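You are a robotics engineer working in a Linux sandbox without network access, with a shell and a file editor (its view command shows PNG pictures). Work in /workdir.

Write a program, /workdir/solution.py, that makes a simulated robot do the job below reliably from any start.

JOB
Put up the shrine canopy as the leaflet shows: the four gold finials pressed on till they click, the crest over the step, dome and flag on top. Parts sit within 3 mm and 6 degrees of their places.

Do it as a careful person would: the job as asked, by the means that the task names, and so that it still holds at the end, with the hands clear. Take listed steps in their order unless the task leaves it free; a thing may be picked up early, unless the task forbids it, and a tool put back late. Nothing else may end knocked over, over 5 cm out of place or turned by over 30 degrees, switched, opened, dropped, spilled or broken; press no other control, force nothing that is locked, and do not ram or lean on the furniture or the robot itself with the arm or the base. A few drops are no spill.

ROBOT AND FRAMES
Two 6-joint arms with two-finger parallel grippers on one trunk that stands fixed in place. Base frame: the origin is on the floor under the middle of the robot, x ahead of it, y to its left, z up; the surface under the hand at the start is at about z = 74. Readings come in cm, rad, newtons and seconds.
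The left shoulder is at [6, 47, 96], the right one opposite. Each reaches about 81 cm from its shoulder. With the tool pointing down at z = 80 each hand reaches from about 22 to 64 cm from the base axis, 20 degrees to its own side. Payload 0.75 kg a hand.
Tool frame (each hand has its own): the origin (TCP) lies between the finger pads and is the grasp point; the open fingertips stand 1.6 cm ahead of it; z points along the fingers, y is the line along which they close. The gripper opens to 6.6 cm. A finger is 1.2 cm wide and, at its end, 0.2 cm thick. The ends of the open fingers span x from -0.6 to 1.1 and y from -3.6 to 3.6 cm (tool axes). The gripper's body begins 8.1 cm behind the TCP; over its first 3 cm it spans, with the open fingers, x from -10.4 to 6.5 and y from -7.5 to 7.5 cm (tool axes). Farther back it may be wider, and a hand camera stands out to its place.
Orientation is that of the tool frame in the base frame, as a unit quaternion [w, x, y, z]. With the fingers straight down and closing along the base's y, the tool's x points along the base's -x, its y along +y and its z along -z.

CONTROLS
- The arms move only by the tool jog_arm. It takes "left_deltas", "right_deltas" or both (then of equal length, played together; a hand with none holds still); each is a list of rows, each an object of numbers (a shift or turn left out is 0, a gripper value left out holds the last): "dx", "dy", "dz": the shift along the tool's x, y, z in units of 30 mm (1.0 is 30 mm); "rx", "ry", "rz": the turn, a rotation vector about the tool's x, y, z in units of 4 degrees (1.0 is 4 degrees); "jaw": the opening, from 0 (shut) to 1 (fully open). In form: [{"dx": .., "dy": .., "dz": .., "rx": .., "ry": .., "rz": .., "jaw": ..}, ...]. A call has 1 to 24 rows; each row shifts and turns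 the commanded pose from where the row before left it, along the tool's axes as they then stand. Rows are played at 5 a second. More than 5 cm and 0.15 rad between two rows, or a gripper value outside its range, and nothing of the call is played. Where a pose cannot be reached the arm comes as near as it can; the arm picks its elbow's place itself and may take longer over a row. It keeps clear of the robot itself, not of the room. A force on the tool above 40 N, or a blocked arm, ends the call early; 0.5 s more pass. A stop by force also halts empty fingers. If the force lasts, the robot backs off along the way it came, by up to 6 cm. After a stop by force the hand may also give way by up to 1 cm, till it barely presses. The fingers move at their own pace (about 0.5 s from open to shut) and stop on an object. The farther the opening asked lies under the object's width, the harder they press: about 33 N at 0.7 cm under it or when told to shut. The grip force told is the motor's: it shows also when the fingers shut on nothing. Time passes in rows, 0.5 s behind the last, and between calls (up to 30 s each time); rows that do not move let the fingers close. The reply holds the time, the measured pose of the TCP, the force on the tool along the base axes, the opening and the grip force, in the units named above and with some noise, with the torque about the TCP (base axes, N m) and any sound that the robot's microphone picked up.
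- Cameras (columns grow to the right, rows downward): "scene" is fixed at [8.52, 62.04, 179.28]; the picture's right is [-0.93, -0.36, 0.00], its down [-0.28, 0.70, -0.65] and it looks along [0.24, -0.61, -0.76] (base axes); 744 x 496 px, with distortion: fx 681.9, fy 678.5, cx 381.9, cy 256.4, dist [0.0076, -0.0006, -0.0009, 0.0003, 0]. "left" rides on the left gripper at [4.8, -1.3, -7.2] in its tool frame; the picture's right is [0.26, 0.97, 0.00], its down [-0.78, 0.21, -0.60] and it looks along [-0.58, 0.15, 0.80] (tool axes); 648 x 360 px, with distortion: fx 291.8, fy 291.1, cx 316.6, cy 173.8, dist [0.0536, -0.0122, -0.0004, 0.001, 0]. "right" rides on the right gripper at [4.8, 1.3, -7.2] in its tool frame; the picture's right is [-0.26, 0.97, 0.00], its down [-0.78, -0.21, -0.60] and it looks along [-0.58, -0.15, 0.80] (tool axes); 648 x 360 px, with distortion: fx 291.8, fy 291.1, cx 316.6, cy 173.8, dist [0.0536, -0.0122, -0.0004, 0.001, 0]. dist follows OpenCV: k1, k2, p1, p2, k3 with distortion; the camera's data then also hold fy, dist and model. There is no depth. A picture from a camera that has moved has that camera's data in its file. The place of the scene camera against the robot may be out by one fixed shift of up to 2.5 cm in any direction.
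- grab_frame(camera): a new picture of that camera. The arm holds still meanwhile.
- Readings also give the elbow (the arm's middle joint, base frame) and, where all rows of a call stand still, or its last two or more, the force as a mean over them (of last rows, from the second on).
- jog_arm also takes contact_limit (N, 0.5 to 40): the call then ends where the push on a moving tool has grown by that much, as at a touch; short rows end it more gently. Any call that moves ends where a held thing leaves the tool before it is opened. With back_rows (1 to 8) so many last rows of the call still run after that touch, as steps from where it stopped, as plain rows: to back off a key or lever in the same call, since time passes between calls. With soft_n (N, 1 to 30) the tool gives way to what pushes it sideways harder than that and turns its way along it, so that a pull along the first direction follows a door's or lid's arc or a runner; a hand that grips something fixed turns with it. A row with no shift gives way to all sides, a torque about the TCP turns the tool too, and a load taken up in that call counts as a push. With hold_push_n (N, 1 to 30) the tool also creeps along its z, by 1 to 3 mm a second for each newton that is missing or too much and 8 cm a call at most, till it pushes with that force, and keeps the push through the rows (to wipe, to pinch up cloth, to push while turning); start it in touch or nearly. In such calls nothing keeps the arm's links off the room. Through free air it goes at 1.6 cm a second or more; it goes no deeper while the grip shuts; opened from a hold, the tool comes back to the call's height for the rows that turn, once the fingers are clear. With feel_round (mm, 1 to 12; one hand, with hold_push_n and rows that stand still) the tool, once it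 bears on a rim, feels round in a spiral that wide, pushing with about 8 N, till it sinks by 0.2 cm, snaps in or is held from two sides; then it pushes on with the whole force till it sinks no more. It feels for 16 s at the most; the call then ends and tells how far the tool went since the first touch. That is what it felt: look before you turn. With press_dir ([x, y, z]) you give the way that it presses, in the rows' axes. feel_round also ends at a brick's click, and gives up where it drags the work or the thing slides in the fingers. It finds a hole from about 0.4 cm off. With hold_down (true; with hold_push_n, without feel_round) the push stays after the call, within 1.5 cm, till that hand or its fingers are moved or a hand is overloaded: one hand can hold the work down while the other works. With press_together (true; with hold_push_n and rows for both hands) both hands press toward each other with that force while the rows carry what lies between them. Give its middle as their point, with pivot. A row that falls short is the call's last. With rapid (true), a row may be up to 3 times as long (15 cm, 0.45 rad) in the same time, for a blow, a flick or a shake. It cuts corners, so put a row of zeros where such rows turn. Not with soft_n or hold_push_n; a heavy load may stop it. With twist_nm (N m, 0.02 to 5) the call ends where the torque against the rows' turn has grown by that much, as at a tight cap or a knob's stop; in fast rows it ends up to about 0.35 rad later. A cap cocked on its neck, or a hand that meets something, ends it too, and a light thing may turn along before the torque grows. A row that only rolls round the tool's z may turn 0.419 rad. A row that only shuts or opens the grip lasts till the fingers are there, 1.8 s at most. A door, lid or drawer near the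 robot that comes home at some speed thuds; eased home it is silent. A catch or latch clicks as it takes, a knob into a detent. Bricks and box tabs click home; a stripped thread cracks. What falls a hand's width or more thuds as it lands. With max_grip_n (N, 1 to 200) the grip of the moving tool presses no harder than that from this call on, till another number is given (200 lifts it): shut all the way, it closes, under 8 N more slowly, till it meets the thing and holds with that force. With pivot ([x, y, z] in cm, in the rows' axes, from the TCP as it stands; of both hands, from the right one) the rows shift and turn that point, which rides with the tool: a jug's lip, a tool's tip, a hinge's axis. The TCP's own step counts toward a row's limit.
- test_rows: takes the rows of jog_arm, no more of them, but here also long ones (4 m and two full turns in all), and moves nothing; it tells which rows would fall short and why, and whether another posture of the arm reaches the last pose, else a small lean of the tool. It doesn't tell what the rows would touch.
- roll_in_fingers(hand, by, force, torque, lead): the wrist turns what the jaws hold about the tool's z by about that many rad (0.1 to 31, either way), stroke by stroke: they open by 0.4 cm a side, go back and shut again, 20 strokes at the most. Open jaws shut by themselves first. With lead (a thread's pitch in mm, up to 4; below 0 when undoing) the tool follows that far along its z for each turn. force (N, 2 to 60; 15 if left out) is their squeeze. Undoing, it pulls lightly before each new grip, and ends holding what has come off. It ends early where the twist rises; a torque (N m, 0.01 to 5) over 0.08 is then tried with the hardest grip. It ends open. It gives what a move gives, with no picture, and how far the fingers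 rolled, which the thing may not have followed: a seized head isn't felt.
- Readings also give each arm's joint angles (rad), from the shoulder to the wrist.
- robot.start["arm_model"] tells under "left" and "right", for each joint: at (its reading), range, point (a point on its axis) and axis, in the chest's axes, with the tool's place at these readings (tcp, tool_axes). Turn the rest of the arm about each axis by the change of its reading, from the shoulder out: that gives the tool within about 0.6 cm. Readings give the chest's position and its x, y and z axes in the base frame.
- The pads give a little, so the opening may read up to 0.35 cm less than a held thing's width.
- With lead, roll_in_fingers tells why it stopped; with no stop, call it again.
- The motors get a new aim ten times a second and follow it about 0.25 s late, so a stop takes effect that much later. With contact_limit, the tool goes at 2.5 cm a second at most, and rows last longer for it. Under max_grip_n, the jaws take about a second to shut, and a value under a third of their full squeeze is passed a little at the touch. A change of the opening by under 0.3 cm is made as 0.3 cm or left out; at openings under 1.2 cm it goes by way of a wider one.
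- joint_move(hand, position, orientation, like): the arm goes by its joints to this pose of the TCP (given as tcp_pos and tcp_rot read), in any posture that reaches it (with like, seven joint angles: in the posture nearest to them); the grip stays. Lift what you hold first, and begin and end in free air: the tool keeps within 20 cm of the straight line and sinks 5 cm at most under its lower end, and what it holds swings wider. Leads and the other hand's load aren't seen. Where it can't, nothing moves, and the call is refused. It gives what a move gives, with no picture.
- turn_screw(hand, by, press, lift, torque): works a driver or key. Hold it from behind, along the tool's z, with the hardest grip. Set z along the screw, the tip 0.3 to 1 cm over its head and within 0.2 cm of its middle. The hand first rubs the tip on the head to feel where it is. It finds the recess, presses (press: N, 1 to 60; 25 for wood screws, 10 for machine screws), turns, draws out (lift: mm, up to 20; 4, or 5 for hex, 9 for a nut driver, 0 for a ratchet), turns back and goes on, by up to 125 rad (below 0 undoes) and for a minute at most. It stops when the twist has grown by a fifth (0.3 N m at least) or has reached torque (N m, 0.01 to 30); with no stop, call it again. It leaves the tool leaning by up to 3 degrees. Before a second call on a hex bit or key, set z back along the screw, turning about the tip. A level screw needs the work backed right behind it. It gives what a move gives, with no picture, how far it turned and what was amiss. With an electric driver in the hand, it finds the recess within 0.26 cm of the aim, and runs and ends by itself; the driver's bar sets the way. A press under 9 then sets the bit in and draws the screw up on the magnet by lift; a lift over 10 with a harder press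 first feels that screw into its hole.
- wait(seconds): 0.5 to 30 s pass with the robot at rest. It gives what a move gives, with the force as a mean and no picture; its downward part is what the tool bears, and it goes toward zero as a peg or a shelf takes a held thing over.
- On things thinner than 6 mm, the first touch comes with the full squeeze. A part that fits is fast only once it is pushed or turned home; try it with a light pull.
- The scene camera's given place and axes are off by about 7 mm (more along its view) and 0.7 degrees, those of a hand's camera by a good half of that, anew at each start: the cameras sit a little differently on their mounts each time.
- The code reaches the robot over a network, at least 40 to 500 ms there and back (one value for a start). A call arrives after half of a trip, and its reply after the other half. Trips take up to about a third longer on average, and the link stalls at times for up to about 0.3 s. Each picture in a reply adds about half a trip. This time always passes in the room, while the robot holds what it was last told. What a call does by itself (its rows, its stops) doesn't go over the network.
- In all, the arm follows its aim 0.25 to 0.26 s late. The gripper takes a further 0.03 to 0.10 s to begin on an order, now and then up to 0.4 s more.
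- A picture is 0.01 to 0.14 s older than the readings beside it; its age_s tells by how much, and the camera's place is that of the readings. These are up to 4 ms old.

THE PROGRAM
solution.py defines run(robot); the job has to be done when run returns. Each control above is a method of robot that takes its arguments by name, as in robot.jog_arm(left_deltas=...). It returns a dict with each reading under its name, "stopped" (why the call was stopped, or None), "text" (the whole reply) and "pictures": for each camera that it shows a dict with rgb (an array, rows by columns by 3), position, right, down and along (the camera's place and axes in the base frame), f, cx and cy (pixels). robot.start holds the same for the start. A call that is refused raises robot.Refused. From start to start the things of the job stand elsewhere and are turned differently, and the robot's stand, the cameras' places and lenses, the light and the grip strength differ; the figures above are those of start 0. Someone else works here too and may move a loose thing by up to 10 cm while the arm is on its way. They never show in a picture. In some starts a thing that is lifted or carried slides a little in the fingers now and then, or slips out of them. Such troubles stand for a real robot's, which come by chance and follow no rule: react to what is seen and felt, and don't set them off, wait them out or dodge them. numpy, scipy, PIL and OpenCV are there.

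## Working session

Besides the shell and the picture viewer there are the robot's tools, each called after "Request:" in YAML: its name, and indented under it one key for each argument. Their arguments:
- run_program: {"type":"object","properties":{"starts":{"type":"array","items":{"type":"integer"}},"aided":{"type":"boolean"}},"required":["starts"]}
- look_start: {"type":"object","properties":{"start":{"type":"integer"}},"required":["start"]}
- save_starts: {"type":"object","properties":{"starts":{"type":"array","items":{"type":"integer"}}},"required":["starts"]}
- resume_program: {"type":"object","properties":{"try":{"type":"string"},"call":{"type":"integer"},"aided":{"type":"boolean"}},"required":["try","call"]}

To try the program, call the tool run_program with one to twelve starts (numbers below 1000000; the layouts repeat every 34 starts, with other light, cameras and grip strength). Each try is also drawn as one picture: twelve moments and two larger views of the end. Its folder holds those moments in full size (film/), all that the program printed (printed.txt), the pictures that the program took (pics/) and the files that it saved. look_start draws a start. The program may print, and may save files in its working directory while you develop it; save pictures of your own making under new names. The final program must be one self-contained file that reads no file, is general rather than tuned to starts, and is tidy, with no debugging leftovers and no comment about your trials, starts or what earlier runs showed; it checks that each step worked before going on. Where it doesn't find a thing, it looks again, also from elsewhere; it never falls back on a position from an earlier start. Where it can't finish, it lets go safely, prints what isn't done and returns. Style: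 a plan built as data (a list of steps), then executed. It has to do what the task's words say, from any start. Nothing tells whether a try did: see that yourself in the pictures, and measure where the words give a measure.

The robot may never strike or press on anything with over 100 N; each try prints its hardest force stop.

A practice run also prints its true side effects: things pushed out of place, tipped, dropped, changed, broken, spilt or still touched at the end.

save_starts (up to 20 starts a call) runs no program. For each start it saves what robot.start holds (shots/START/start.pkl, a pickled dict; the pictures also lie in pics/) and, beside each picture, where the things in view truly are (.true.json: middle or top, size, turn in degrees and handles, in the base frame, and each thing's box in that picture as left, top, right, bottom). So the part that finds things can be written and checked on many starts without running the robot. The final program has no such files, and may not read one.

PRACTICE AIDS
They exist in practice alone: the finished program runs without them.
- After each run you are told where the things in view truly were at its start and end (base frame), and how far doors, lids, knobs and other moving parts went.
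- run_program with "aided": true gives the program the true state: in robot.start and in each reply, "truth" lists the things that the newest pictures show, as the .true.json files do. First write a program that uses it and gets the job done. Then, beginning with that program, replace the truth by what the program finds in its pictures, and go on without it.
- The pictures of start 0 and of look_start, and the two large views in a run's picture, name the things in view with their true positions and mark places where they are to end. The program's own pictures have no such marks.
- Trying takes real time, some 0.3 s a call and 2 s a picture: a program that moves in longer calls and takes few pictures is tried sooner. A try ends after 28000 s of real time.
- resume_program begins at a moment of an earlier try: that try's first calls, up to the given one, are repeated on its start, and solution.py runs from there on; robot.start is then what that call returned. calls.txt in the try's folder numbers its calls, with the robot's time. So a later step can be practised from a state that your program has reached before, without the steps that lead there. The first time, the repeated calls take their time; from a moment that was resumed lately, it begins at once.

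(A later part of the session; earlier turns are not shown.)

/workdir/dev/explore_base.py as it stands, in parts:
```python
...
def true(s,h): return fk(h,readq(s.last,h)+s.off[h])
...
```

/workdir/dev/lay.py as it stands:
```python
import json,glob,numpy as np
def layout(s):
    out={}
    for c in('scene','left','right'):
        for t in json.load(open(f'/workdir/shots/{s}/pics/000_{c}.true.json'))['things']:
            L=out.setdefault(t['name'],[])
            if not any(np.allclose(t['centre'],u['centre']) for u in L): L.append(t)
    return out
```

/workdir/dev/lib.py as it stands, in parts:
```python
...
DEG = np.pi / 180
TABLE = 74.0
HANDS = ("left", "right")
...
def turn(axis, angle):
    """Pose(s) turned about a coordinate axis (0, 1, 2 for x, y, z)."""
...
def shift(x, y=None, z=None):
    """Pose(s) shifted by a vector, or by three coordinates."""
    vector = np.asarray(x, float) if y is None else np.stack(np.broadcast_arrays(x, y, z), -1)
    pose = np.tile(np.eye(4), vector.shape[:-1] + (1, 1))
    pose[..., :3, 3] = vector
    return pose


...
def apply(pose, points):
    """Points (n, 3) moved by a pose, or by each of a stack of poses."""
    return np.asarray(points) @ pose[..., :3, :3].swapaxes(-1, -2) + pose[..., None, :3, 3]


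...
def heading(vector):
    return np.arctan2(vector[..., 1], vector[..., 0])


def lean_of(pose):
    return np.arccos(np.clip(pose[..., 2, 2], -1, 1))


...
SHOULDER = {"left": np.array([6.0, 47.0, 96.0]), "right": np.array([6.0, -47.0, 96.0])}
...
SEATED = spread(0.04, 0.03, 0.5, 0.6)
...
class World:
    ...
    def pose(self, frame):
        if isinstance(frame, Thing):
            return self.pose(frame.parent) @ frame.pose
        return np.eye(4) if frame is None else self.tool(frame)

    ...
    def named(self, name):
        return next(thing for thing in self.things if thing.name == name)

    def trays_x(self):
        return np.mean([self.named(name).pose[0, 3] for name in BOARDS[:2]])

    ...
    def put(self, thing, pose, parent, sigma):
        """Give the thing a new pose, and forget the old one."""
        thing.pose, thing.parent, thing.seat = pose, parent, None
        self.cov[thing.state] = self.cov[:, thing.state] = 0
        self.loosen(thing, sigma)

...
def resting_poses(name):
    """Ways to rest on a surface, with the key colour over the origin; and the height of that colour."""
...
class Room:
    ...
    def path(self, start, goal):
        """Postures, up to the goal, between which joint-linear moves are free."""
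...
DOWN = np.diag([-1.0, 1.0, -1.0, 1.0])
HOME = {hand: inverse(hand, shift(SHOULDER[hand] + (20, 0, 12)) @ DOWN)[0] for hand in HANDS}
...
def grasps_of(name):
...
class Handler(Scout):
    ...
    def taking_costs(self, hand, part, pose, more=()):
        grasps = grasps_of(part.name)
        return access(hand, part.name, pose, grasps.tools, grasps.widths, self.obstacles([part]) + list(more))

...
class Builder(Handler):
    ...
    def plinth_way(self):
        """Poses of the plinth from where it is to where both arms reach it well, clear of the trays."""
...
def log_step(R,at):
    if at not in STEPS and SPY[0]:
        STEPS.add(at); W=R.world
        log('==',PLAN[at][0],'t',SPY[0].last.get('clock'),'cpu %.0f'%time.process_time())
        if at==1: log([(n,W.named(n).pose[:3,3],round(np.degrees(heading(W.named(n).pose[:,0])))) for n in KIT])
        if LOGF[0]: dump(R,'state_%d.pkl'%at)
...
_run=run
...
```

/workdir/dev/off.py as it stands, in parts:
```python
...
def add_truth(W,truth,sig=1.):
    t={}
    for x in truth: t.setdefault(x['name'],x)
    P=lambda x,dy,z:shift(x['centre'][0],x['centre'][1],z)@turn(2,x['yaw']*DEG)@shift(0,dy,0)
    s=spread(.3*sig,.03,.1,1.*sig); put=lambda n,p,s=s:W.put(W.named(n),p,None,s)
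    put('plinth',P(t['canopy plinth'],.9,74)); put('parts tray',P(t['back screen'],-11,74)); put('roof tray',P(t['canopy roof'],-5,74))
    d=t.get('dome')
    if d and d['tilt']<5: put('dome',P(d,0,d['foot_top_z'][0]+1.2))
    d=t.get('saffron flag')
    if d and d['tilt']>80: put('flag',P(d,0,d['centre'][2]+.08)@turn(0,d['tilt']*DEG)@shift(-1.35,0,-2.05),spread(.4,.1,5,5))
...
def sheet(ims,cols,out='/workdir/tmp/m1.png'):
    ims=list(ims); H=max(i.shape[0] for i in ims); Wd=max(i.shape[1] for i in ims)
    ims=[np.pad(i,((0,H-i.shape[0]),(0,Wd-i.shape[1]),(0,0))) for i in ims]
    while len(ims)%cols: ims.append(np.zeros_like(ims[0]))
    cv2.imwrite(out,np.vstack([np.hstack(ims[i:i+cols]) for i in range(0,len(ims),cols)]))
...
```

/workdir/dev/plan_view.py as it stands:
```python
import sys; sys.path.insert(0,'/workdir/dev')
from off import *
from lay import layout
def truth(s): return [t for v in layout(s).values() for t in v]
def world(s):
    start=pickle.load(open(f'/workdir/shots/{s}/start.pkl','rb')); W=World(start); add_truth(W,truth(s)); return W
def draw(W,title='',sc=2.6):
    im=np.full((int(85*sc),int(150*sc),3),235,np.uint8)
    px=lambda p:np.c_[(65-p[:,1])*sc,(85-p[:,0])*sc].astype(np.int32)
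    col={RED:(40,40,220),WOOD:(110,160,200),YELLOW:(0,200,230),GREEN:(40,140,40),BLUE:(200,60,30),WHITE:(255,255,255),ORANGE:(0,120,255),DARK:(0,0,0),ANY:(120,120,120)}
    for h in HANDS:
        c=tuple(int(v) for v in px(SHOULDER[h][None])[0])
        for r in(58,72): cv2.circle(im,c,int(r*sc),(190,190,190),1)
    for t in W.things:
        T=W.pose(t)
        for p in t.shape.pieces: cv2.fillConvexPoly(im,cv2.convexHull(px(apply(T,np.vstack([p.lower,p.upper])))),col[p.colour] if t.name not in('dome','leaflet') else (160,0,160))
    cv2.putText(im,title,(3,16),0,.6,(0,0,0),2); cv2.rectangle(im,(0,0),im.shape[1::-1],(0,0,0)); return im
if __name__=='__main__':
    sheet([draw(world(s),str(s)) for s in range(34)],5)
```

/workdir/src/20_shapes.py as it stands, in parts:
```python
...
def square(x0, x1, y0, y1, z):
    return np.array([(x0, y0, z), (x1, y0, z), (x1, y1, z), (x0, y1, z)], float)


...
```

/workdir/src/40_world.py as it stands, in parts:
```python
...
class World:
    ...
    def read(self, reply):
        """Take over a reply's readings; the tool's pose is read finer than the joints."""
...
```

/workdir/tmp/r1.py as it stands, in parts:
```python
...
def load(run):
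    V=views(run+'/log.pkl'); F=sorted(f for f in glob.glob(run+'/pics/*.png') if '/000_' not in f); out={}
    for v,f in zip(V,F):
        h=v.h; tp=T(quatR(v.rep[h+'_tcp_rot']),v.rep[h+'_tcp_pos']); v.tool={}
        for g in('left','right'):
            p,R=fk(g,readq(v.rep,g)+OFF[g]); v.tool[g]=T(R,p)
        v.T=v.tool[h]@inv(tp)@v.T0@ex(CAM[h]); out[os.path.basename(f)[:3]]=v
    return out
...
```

```bash
cd /workdir; cat > dev/mock.py <<'E'
"""mock.py starts...: plays the plan without physics or pictures"""
import sys; sys.path.insert(0,'/workdir/dev')
from plan_view import *
import lib
def lying_dome(W,s):
    d=[t for t in truth(s) if t['name']=='dome']
    if d and d[0]['tilt']>20:
        d=d[0]; poses,_=list(resting_poses('dome'))[1]
        W.put(W.named('dome'),shift(d['centre'][0],d['centre'][1],TABLE)@turn(2,d['yaw']*DEG)@poses[0],None,SEATED)
    f=[t for t in truth(s) if t['name']=='saffron flag']
    if W.named('flag').lost:
        c=f[0]['centre'] if f else (W.trays_x(),-60,0); W.put(W.named('flag'),shift(c[0],c[1],75.4),None,SEATED)
class Mock(Builder):
    def __init__(s,n):
        class R: start=pickle.load(open(f'/workdir/shots/{n}/start.pkl','rb'))
        super().__init__(R); add_truth(s.world,truth(n)); lying_dome(s.world,n); s.surveyed=True; s.notes=[]; W=s.world
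        s.backdrop=shift(max(W.trays_x()+17,*(W.named(k).pose[0,3]+8 for k in('flag','dome'))),0,TABLE); s.moves=0
        for h in HANDS: W.joints[h]=HOME[h]; s.aim[h]=HOME[h]
    def call(s,*a,**k): pass
    def aims(s,hand,P): return [(p,p) for p in P]
    def swing(s,hand,aim): s.aim[hand]=s.world.joints[hand]=aim; s.moves+=1
    def play(s,hand,aims): s.aim[hand]=s.world.joints[hand]=aims[-1]
    def relax(s,hand): pass
    def jaws(s,hand,gap): s.world.gap[hand]=gap if gap else s.want
    def grip(s,hand,part,grasp,width): s.want=width-.1; return super().grip(hand,part,grasp,width)
    def look(s,*h): s.sights=[{}]
    def shows(s,t): return True
    def find(s,t): pass
    def watch(s,*a,**k):
        if not os.environ.get('FAST'): super().watch(*a,**k)
    def pick(s,hand,part,lean,index): s.notes.append('%s%s%d'%(part.name[:2],hand[0].upper(),np.degrees(lean_of(grasps_of(part.name).tools[index]@DOWN)).round())); super().pick(hand,part,lean,index)
    def hand_over(s,*a): s.notes.append('>'); super().hand_over(*a)
    def draw(s,b,*a): s.notes.append('DRAW-'+b.name[:2]); super().draw(b,*a)
    def set_down(s,h): s.notes.append('DOWN'); super().set_down(h)
if __name__=='__main__':
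  for n in map(int,sys.argv[1:]):
    M=Mock(n); t0=time.process_time(); lib.Builder=lambda r:M; lib.print=lambda *a:M.notes.append('[%s]'%' '.join(a))
    try: lib._run(None)
    except Exception: traceback.print_exc()
    print(n,'cpu %.0f'%(time.process_time()-t0),M.moves,' '.join(M.notes).replace('[The shrine canopy is up.]','OK')[:600],flush=True)
E
export OMP_NUM_THREADS=1; (FAST=1 python3 dev/mock.py $(seq 0 2 33) > tmp/o1.txt 2>&1 & FAST=1 python3 dev/mock.py $(seq 1 2 33) > tmp/o2.txt 2>&1; wait); cat tmp/o1.txt tmp/o2.txt | sort -n
```

```text
0 cpu 9 95 DRAW-pl scL45 raR30 raL60 > piR30 piL45 piR45 piL30 roR0 fiR0 fiR15 fiR15 fiR30 crR0 doR15 flR90 > OK
1 cpu 8 95 DRAW-pl scL30 raL30 raL16 > piL45 piL15 piL30 piL15 roR15 fiL45 fiL30 fiL15 fiL0 crR15 doR15 flR105 > OK
2 cpu 4 0 [get the flag out of the way: no grasp leads from the flag to its place] [get the flag out of the way: no grasp leads from the flag to its place] [get the flag out of the way: no grasp leads from the flag to its place] [get the flag out of the way: no grasp leads from the flag to its place] [get the flag out of the way: no grasp leads from the flag to its place] [get the flag out of the way: no grasp leads from the flag to its place] [Not done: get the flag out of the way, get the dome out of the way, draw the plinth within reach, back screen, left railing, right railing, back right pillar, ba
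3 cpu 4 0 [get the flag out of the way: no grasp leads from the flag to its place] [get the flag out of the way: no grasp leads from the flag to its place] [get the flag out of the way: no grasp leads from the flag to its place] [get the flag out of the way: no grasp leads from the flag to its place] [get the flag out of the way: no grasp leads from the flag to its place] [get the flag out of the way: no grasp leads from the flag to its place] [Not done: get the flag out of the way, get the dome out of the way, draw the plinth within reach, back screen, left railing, right railing, back right pillar, ba
4 cpu 2 0 [get the flag out of the way: no grasp leads from the flag to its place] [get the flag out of the way: no grasp leads from the flag to its place] [get the flag out of the way: no grasp leads from the flag to its place] [get the flag out of the way: no grasp leads from the flag to its place] [get the flag out of the way: no grasp leads from the flag to its place] [get the flag out of the way: no grasp leads from the flag to its place] [Not done: get the flag out of the way, get the dome out of the way, draw the plinth within reach, back screen, left railing, right railing, back right pillar, ba
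5 cpu 9 76 doR0 DRAW-pl scL30 raL30 raR16 piR45 piL15 piL30 piL15 roR0 fiL45 fiL45 fiL15 fiL15 crR0 doR0 [flag: no grasp leads from the flag to its place] [flag: no grasp leads from the flag to its place] [flag: no grasp leads from the flag to its place] [flag: no grasp leads from the flag to its place] [flag: no grasp leads from the flag to its place] [flag: no grasp leads from the flag to its place] [Not done: flag, look the shrine over]
6 cpu 8 97 flL105 > doL105 > DRAW-pl scL15 raL16 raL30 piL30 piL0 piL15 piL0 roR15 fiL30 fiL15 fiL0 fiL0 crR0 doR15 flR15 OK
7 cpu 1 4 doR0 DRAW-pl [back screen: no grasp leads from the screen to its place] [back screen: no grasp leads from the screen to its place] [back screen: no grasp leads from the screen to its place] [back screen: no grasp leads from the screen to its place] [back screen: no grasp leads from the screen to its place] [back screen: no grasp leads from the screen to its place] [Not done: back screen, left railing, right railing, back right pillar, back left pillar, front right pillar, front left pillar, roof, back right finial, front right finial, back left finial, front left finial, crest, dome, flag, loo
8 cpu 2 0 [get the flag out of the way: no grasp leads from the flag to its place] [get the flag out of the way: no grasp leads from the flag to its place] [get the flag out of the way: no grasp leads from the flag to its place] [get the flag out of the way: no grasp leads from the flag to its place] [get the flag out of the way: no grasp leads from the flag to its place] [get the flag out of the way: no grasp leads from the flag to its place] [Not done: get the flag out of the way, get the dome out of the way, draw the plinth within reach, back screen, left railing, right railing, back right pillar, ba
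9 cpu 8 104 flL120 > doR0 DRAW-pl scL15 raL30 raL8 > [right railing: the railing cannot be passed to the other hand] DOWN raL60 > piL45 piL15 piL30 piL15 roR15 fiL45 fiL30 fiL15 fiL0 crR0 doR15 flR15 OK
10 cpu 2 15 flL120 > DRAW-pl [back screen: no grasp leads from the screen to its place] [back screen: no grasp leads from the screen to its place] [back screen: no grasp leads from the screen to its place] [back screen: no grasp leads from the screen to its place] [back screen: no grasp leads from the screen to its place] [back screen: no grasp leads from the screen to its place] [Not done: back screen, left railing, right railing, back right pillar, back left pillar, front right pillar, front left pillar, roof, back right finial, front right finial, back left finial, front left finial, crest, dome, flag,
11 cpu 6 79 doR0 DRAW-pl scL15 raL30 raL16 piL30 piL15 piL15 piL0 roR15 fiL45 fiL15 fiL0 fiL0 crR0 doR15 flR75 OK
12 cpu 1 5 doR0 DRAW-pl [back screen: no grasp leads from the screen to its place] [back screen: no grasp leads from the screen to its place] [back screen: no grasp leads from the screen to its place] [back screen: no grasp leads from the screen to its place] [back screen: no grasp leads from the screen to its place] [back screen: no grasp leads from the screen to its place] [Not done: back screen, left railing, right railing, back right pillar, back left pillar, front right pillar, front left pillar, roof, back right finial, front right finial, back left finial, front left finial, crest, dome, flag, loo
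13 cpu 2 0 [get the flag out of the way: no grasp leads from the flag to its place] [get the flag out of the way: no grasp leads from the flag to its place] [get the flag out of the way: no grasp leads from the flag to its place] [get the flag out of the way: no grasp leads from the flag to its place] [get the flag out of the way: no grasp leads from the flag to its place] [get the flag out of the way: no grasp leads from the flag to its place] [Not done: get the flag out of the way, get the dome out of the way, draw the plinth within reach, back screen, left railing, right railing, back right pillar, ba
14 cpu 8 87 doR0 DRAW-pl scL45 raL30 raR30 piR45 piL30 piL45 piL15 roR0 fiR30 fiR45 fiL30 fiL15 crR0 doR0 flR105 > OK
15 cpu 2 0 [get the flag out of the way: no grasp leads from the flag to its place] [get the flag out of the way: no grasp leads from the flag to its place] [get the flag out of the way: no grasp leads from the flag to its place] [get the flag out of the way: no grasp leads from the flag to its place] [get the flag out of the way: no grasp leads from the flag to its place] [get the flag out of the way: no grasp leads from the flag to its place] [Not done: get the flag out of the way, get the dome out of the way, draw the plinth within reach, back screen, left railing, right railing, back right pillar, ba
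16 cpu 8 84 doR0 DRAW-pl scL15 raL16 raL30 piL30 piL0 piL15 piL15 roR15 fiL30 fiL15 fiL0 fiL0 crR0 doR15 flR75 > OK
17 cpu 7 92 doR0 DRAW-pl scL45 raR16 raL45 > piR15 piR30 piR45 piL15 roR0 fiR15 fiR15 fiR30 fiL15 crR0 doR0 flR105 > OK
18 cpu 8 83 doR0 DRAW-pl scL15 raL30 raL30 piL30 piL0 piL15 piL0 roR15 fiL30 fiL15 fiL0 fiL0 crR0 doR15 flR120 > OK
19 cpu 7 81 doR0 DRAW-pl scL15 raL30 raR16 piR45 piL15 piL30 piL0 roR0 fiL45 fiL30 fiL15 fiL0 crR0 doR0 flR75 OK
20 cpu 2 0 [get the flag out of the way: no grasp leads from the flag to its place] [get the flag out of the way: no grasp leads from the flag to its place] [get the flag out of the way: no grasp leads from the flag to its place] [get the flag out of the way: no grasp leads from the flag to its place] [get the flag out of the way: no grasp leads from the flag to its place] [get the flag out of the way: no grasp leads from the flag to its place] [Not done: get the flag out of the way, get the dome out of the way, draw the plinth within reach, back screen, left railing, right railing, back right pillar, ba
21 cpu 2 0 [get the flag out of the way: no grasp leads from the flag to its place] [get the flag out of the way: no grasp leads from the flag to its place] [get the flag out of the way: no grasp leads from the flag to its place] [get the flag out of the way: no grasp leads from the flag to its place] [get the flag out of the way: no grasp leads from the flag to its place] [get the flag out of the way: no grasp leads from the flag to its place] [Not done: get the flag out of the way, get the dome out of the way, draw the plinth within reach, back screen, left railing, right railing, back right pillar, ba
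22 cpu 2 0 [get the flag out of the way: no grasp leads from the flag to its place] [get the flag out of the way: no grasp leads from the flag to its place] [get the flag out of the way: no grasp leads from the flag to its place] [get the flag out of the way: no grasp leads from the flag to its place] [get the flag out of the way: no grasp leads from the flag to its place] [get the flag out of the way: no grasp leads from the flag to its place] [Not done: get the flag out of the way, get the dome out of the way, draw the plinth within reach, back screen, left railing, right railing, back right pillar, ba
23 cpu 2 0 [get the flag out of the way: no grasp leads from the flag to its place] [get the flag out of the way: no grasp leads from the flag to its place] [get the flag out of the way: no grasp leads from the flag to its place] [get the flag out of the way: no grasp leads from the flag to its place] [get the flag out of the way: no grasp leads from the flag to its place] [get the flag out of the way: no grasp leads from the flag to its place] [Not done: get the flag out of the way, get the dome out of the way, draw the plinth within reach, back screen, left railing, right railing, back right pillar, ba
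24 cpu 1 5 doR0 DRAW-pl scL30 [back screen: the place of the screen is out of reach] DOWN [back screen: there is no spot to lay the screen on] DOWN [back screen: there is no spot to lay the screen on] DOWN [back screen: there is no spot to lay the screen on] DOWN [back screen: there is no spot to lay the screen on] DOWN [back screen: there is no spot to lay the screen on] DOWN [Not done: back screen, left railing, right railing, back right pillar, back left pillar, front right pillar, front left pillar, roof, back right finial, front right finial, back left finial, front left finial, crest, dome, flag, l
25 cpu 6 80 DRAW-pl scL45 raL30 raR16 piR30 piL30 piR45 piL15 roR0 fiR15 fiR30 fiL30 fiL15 crR0 doR0 flR0 OK
26 cpu 6 88 DRAW-pl scL15 raL30 raL16 > piL45 piL15 piL30 piL15 roR15 fiL45 fiL30 fiL15 fiL0 crR0 doR15 flR45 OK
27 cpu 7 67 doR0 DRAW-pl scR45 raR8 raR16 piR15 piR30 piR45 piL30 roR0 fiR0 fiR15 fiR15 fiR30 crR0 doR0 flR0 OK
28 cpu 2 0 [get the flag out of the way: no grasp leads from the flag to its place] [get the flag out of the way: no grasp leads from the flag to its place] [get the flag out of the way: no grasp leads from the flag to its place] [get the flag out of the way: no grasp leads from the flag to its place] [get the flag out of the way: no grasp leads from the flag to its place] [get the flag out of the way: no grasp leads from the flag to its place] [Not done: get the flag out of the way, get the dome out of the way, draw the plinth within reach, back screen, left railing, right railing, back right pillar, ba
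29 cpu 1 4 DRAW-pl [back screen: no grasp leads from the screen to its place] [back screen: no grasp leads from the screen to its place] [back screen: no grasp leads from the screen to its place] [back screen: no grasp leads from the screen to its place] [back screen: no grasp leads from the screen to its place] [back screen: no grasp leads from the screen to its place] [Not done: back screen, left railing, right railing, back right pillar, back left pillar, front right pillar, front left pillar, roof, back right finial, front right finial, back left finial, front left finial, crest, dome, flag, look the
30 cpu 2 0 [get the flag out of the way: no grasp leads from the flag to its place] [get the flag out of the way: no grasp leads from the flag to its place] [get the flag out of the way: no grasp leads from the flag to its place] [get the flag out of the way: no grasp leads from the flag to its place] [get the flag out of the way: no grasp leads from the flag to its place] [get the flag out of the way: no grasp leads from the flag to its place] [Not done: get the flag out of the way, get the dome out of the way, draw the plinth within reach, back screen, left railing, right railing, back right pillar, ba
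31 cpu 1 6 doR0 DRAW-pl scL30 [back screen: the place of the screen is out of reach] DOWN [back screen: there is no spot to lay the screen on] DOWN [back screen: there is no spot to lay the screen on] DOWN [back screen: there is no spot to lay the screen on] DOWN [back screen: there is no spot to lay the screen on] DOWN [back screen: there is no spot to lay the screen on] DOWN [Not done: back screen, left railing, right railing, back right pillar, back left pillar, front right pillar, front left pillar, roof, back right finial, front right finial, back left finial, front left finial, crest, dome, flag, l
32 cpu 8 61 doR0 DRAW-pl scL45 raL30 raL8 > [right railing: the railing cannot be passed to the other hand] DOWN raL60 > piL75 piL30 piL45 piL30 roR0 [back right finial: no grasp leads from the finial to its place] [back right finial: no grasp leads from the finial to its place] [back right finial: no grasp leads from the finial to its place] [back right finial: no grasp leads from the finial to its place] [back right finial: no grasp leads from the finial to its place] [back right finial: no grasp leads from the finial to its place] [Not done: back right finial, front right finial, back left finial, fron
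33 cpu 7 92 doL105 > DRAW-pl scL15 raL30 raL16 piL30 piL0 piL15 piL15 roR15 fiL30 fiL15 fiL0 fiL0 crR0 doR15 flR105 > OK
```

```bash
cd /workdir; export OMP_NUM_THREADS=1; python3 - <<'E'
p='dev/mock.py'; s=open(p).read()
s=s.replace("lib.print=lambda *a:M.notes.append('[%s]'%' '.join(a))","lib.print=lambda *a:(lambda t:t in M.notes or M.notes.append(t))('[%s]'%' '.join(a).replace('no grasp leads from the','nograsp').replace('to its place','')[:60])")
open(p,'w').write(s)
E
cat > tmp/v.py <<'E'
import sys; sys.path.insert(0,'/workdir/dev')
from mock import *
ims=[]
for s in map(int,sys.argv[1:]):
    M=Mock(s); W=M.world; im=draw(W,str(s),sc=3.2); way=M.plinth_way(); sc=3.2
    px=lambda p:np.c_[(65-p[:,1])*sc,(85-p[:,0])*sc].astype(np.int32)
    cv2.polylines(im,[px(apply(way[-1],square(-9.5,9.5,-8,8,0)))],True,(0,0,0)); x=int((85-M.backdrop[0,3])*sc); cv2.line(im,(0,x),(900,x),(255,0,0))
    f=W.named('flag'); c={h:M.taking_costs(h,f,f.pose) for h in HANDS}
    print(s,f.pose[:3,3],round(np.degrees(lean_of(f.pose))),round(np.degrees(heading(f.pose[:,2]))),[(int(np.isfinite(v).sum()),round(v.min(),1)) for v in c.values()],'reach',[round(norm(SHOULDER[h][:2]-f.pose[:2,3])) for h in HANDS])
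    ims.append(im[:int(70*sc),int(10*sc):int(135*sc)])
sheet(ims,4)
E
python3 tmp/v.py 2 3 4 5 8 13 15 20 21 22 23 28 30 7 10 12 29 24 31 32
```

```text
2 [35.2  -8.92 74.69] 96 -145 [(0, np.float64(inf)), (9, np.float64(0.6))] reach [63, 48]
3 [ 37.9  -14.35  74.69] 96 9 [(0, np.float64(inf)), (11, np.float64(0.6))] reach [69, 46]
4 [ 69.29 -17.05  74.69] 96 -8 [(0, np.float64(inf)), (0, np.float64(inf))] reach [90, 70]
5 [ 25.77 -48.72  74.69] 96 -40 [(0, np.float64(inf)), (4, np.float64(0.9))] reach [98, 20]
8 [ 38.11 -21.54  74.69] 96 19 [(0, np.float64(inf)), (9, np.float64(0.5))] reach [76, 41]
13 [ 35.99 -15.48  74.69] 96 115 [(1, np.float64(2.4)), (10, np.float64(0.6))] reach [69, 44]
15 [ 39.39 -20.34  74.69] 96 73 [(0, np.float64(inf)), (10, np.float64(0.6))] reach [75, 43]
20 [ 67.03 -18.12  74.69] 96 105 [(0, np.float64(inf)), (0, np.float64(inf))] reach [89, 68]
21 [ 60.11 -10.62  74.69] 96 -65 [(0, np.float64(inf)), (0, np.float64(inf))] reach [79, 65]
22 [ 32.85 -24.54  74.69] 96 -139 [(0, np.float64(inf)), (0, np.float64(inf))] reach [76, 35]
23 [ 32.03 -42.32  74.69] 96 105 [(0, np.float64(inf)), (9, np.float64(0.9))] reach [93, 26]
28 [ 35.42 -11.82  74.69] 96 -92 [(0, np.float64(inf)), (5, np.float64(0.8))] reach [66, 46]
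30 [ 31.55 -38.07  74.69] 96 118 [(0, np.float64(inf)), (0, np.float64(inf))] reach [89, 27]
7 [ 37.08 -59.37  74.69] 96 -130 [(0, np.float64(inf)), (5, np.float64(1.0))] reach [111, 33]
10 [42.11  2.9  74.69] 96 -112 [(8, np.float64(1.0)), (5, np.float64(0.9))] reach [57, 62]
12 [ 36.37 -51.69  74.69] 96 -58 [(0, np.float64(inf)), (11, np.float64(0.6))] reach [103, 31]
29 [ 52.47 -47.8   74.69] 96 -63 [(0, np.float64(inf)), (8, np.float64(0.6))] reach [106, 46]
24 [ 32.72 -50.31  74.69] 96 -159 [(0, np.float64(inf)), (6, np.float64(0.6))] reach [101, 27]
31 [ 25.36 -43.71  74.69] 96 11 [(0, np.float64(inf)), (2, np.float64(0.9))] reach [93, 20]
32 [ 58.32 -25.52  74.69] 96 165 [(0, np.float64(inf)), (6, np.float64(0.7))] reach [89, 57]
```

View /workdir/tmp/m1.png

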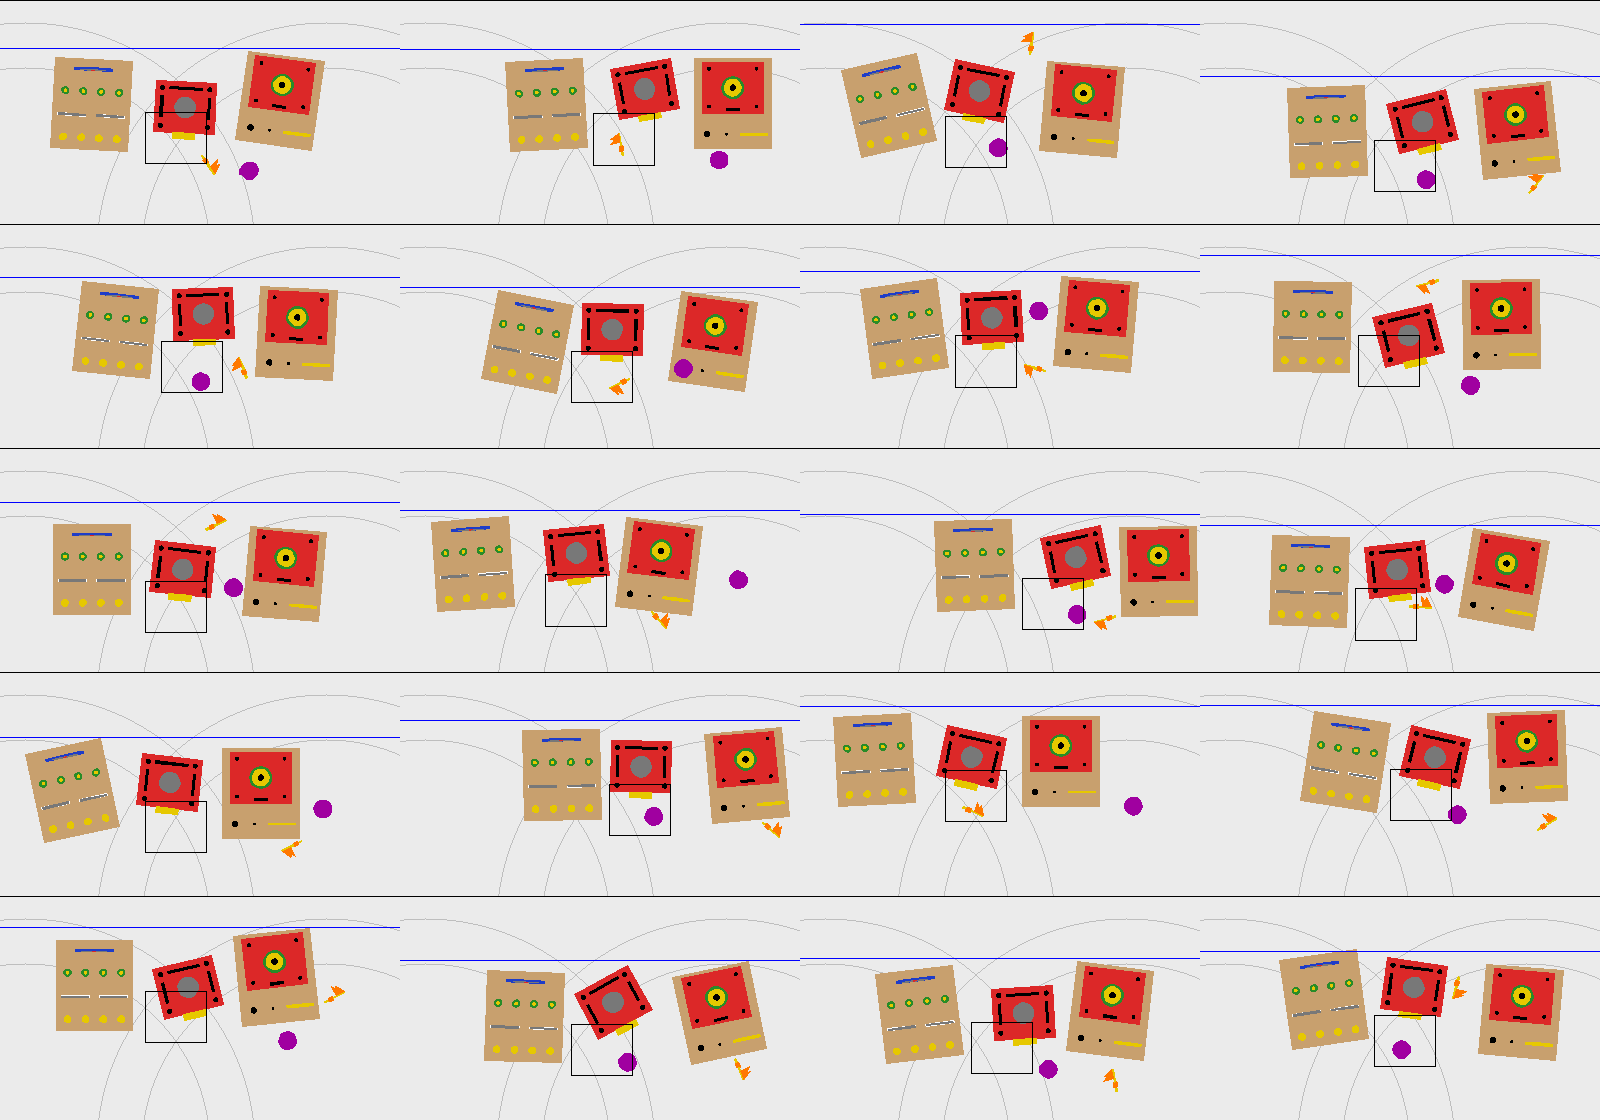

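```bash
cd /workdir; cat > tmp/v2.py <<'E'
import sys; sys.path.insert(0,'/workdir/dev')
from mock import *
import json
ims=[]
for s in map(int,sys.argv[1:]):
    best=None
    for cam in ('scene','left','right'):
        T=json.load(open(glob.glob(f'shots/{s}/pics/*{cam}.true.json')[0])); T=T if isinstance(T,list) else T['things']
        for t in T:
            if t['name']=='saffron flag':
                b=[v for k,v in t.items() if 'box' in k][0]; size=max(b[2]-b[0],b[3]-b[1])
                if best is None or size>best[0]: best=(size,cam,b,t)
    size,cam,b,t=best; im=cv2.imread(glob.glob(f'shots/{s}/pics/*{cam}.png')[0]); r=int(max(size*1.1,25)); cx,cy=int((b[0]+b[2])/2),int((b[1]+b[3])/2)
    im=np.pad(im,((200,200),(200,200),(0,0)))[cy-r+200:cy+r+200,cx-r+200:cx+r+200]; im=cv2.resize(im,(300,300),interpolation=cv2.INTER_CUBIC)
    if cam!='scene': im=im[::-1,::-1].copy()
    cv2.putText(im,'%d %s'%(s,cam),(5,18),0,.6,(255,0,255),2); ims.append(im); print(s,t['centre'],t['yaw'],t['tilt'],t.get('foot_top_z'))
sheet(ims,5)
E
OMP_NUM_THREADS=1 python3 tmp/v2.py 5 22 30 26 27 14 4 20 21 28
```

```text
Traceback (most recent call last):
  File "/workdir/tmp/v2.py", line 11, in <module>
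    b=[v for k,v in t.items() if 'box' in k][0]; size=max(b[2]-b[0],b[3]-b[1])
      ~~~~~~~~~~~~~~~~~~~~~~~~~~~~~~~~~~~~~~^^^
IndexError: list index out of range
```

View /workdir/tmp/m1.png

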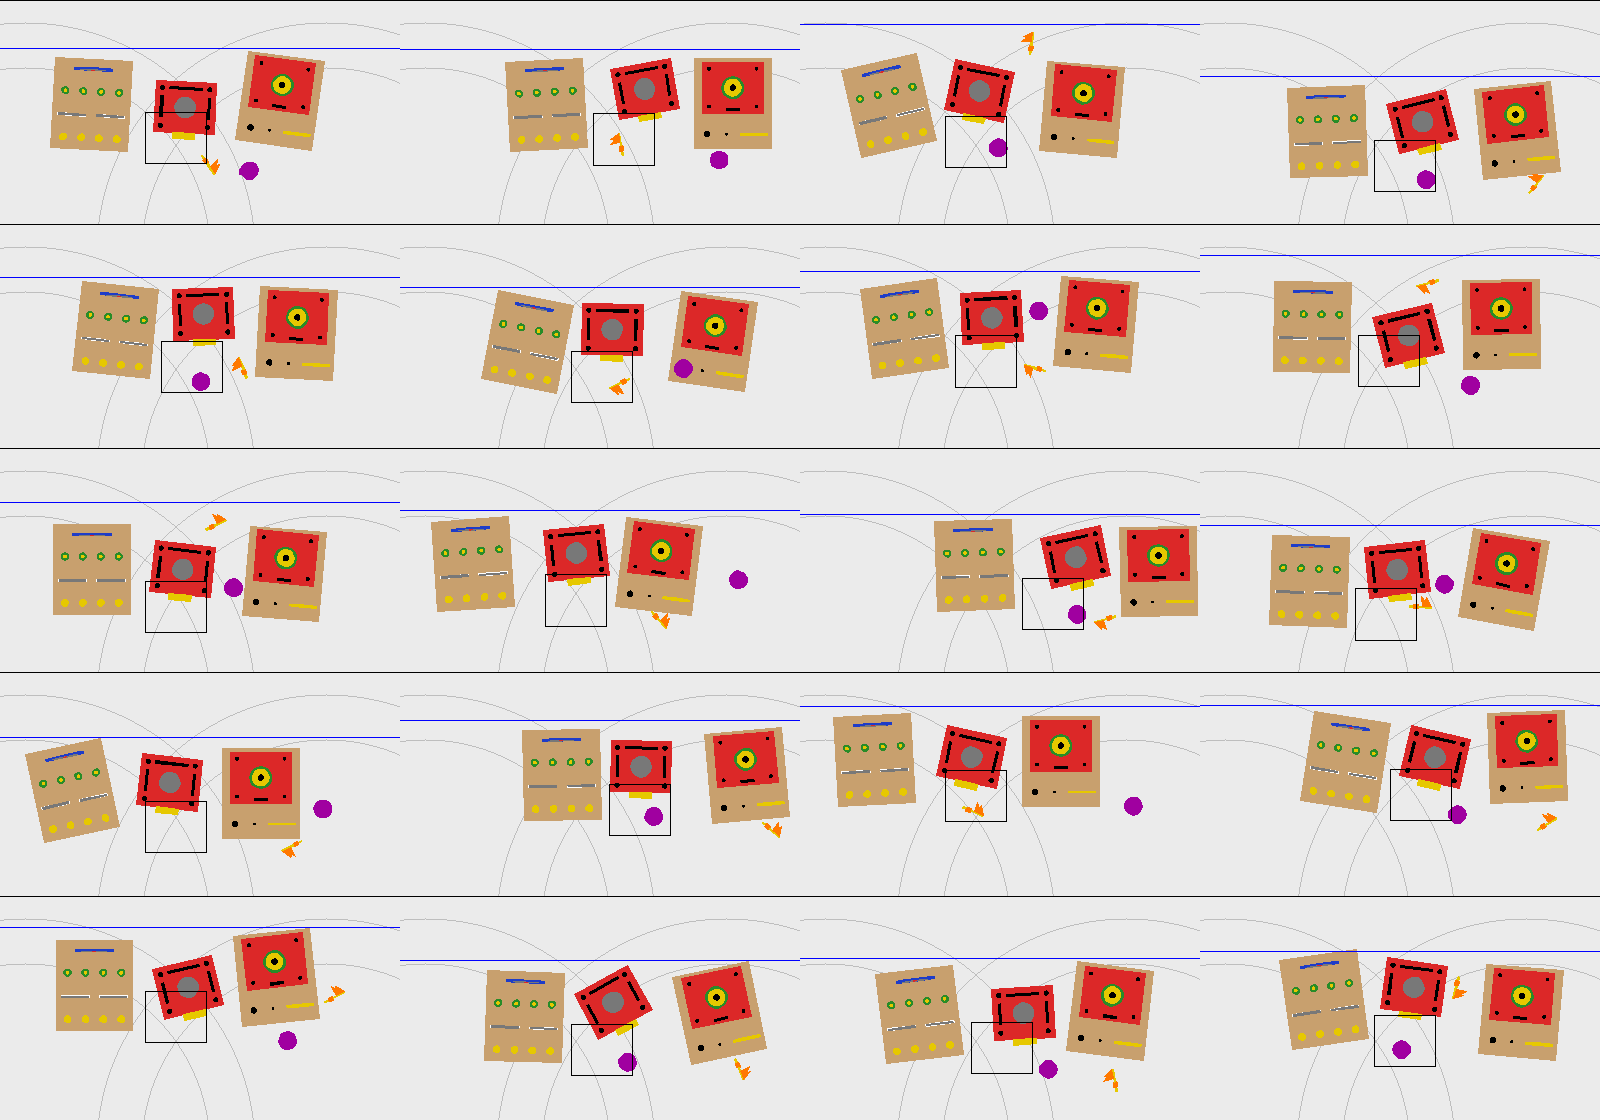

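```bash
cd /workdir; python3 -c "
import json,glob
T=json.load(open(glob.glob('shots/5/pics/*scene.true.json')[0])); T=T if isinstance(T,list) else T['things']; print([t for t in T if 'flag' in t['name']])"; sed -i "s/b=\[v for k,v in t.items() if 'box' in k\]\[0\]/b=[v for k,v in t.items() if isinstance(v,list) and len(v)==4][0]/" tmp/v2.py; OMP_NUM_THREADS=1 python3 tmp/v2.py 5 22 30 26 27 14 4 20 21 28
```

```text
[{'name': 'saffron flag', 'centre': [28.2, -49.0, 74.4], 'size': [4.0, 1.3, 6.9], 'yaw': 50.0, 'tilt': 96, 'foot_top_z': [73.2, 75.6], 'box': [394, 437, 434, 464]}]Traceback (most recent call last):
  File "/workdir/tmp/v2.py", line 11, in <module>
    b=[v for k,v in t.items() if isinstance(v,list) and len(v)==4][0]; size=max(b[2]-b[0],b[3]-b[1])
      ~~~~~~~~~~~~~~~~~~~~~~~~~~~~~~~~~~~~~~~~~~~~~~~~~~~~~~~~~~~~^^^
IndexError: list index out of range
```

```bash
cd /workdir; sed -i "s/if t\['name'\]=='saffron flag':/if t['name']=='saffron flag' and 'box' in t:/" tmp/v2.py; OMP_NUM_THREADS=1 python3 tmp/v2.py 5 22 30 26 27 14 4 20 21 28
```

```text
5 [28.2, -49.0, 74.4] 50.0 96 [73.2, 75.6]
22 [32.2, -26.9, 74.4] -49.0 96 [73.2, 75.6]
30 [29.4, -36.9, 74.4] -152.0 96 [73.2, 75.6]
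26 [34.4, -43.8, 75.5] 5.0 95 [73.3, 77.7]
27 [32.9, -57.9, 78.1] 77.0 2 [74.6, 81.6]
14 [27.4, -62.3, 74.5] -88.0 101 [73.1, 75.8]
4 [71.5, -16.0, 74.4] 82.0 96 [73.2, 75.6]
20 [65.2, -16.5, 74.4] -165.0 96 [73.2, 75.6]
21 [62.2, -11.9, 74.4] 25.0 96 [73.2, 75.6]
28 [36.7, -13.9, 74.4] -2.0 96 [73.2, 75.6]
```

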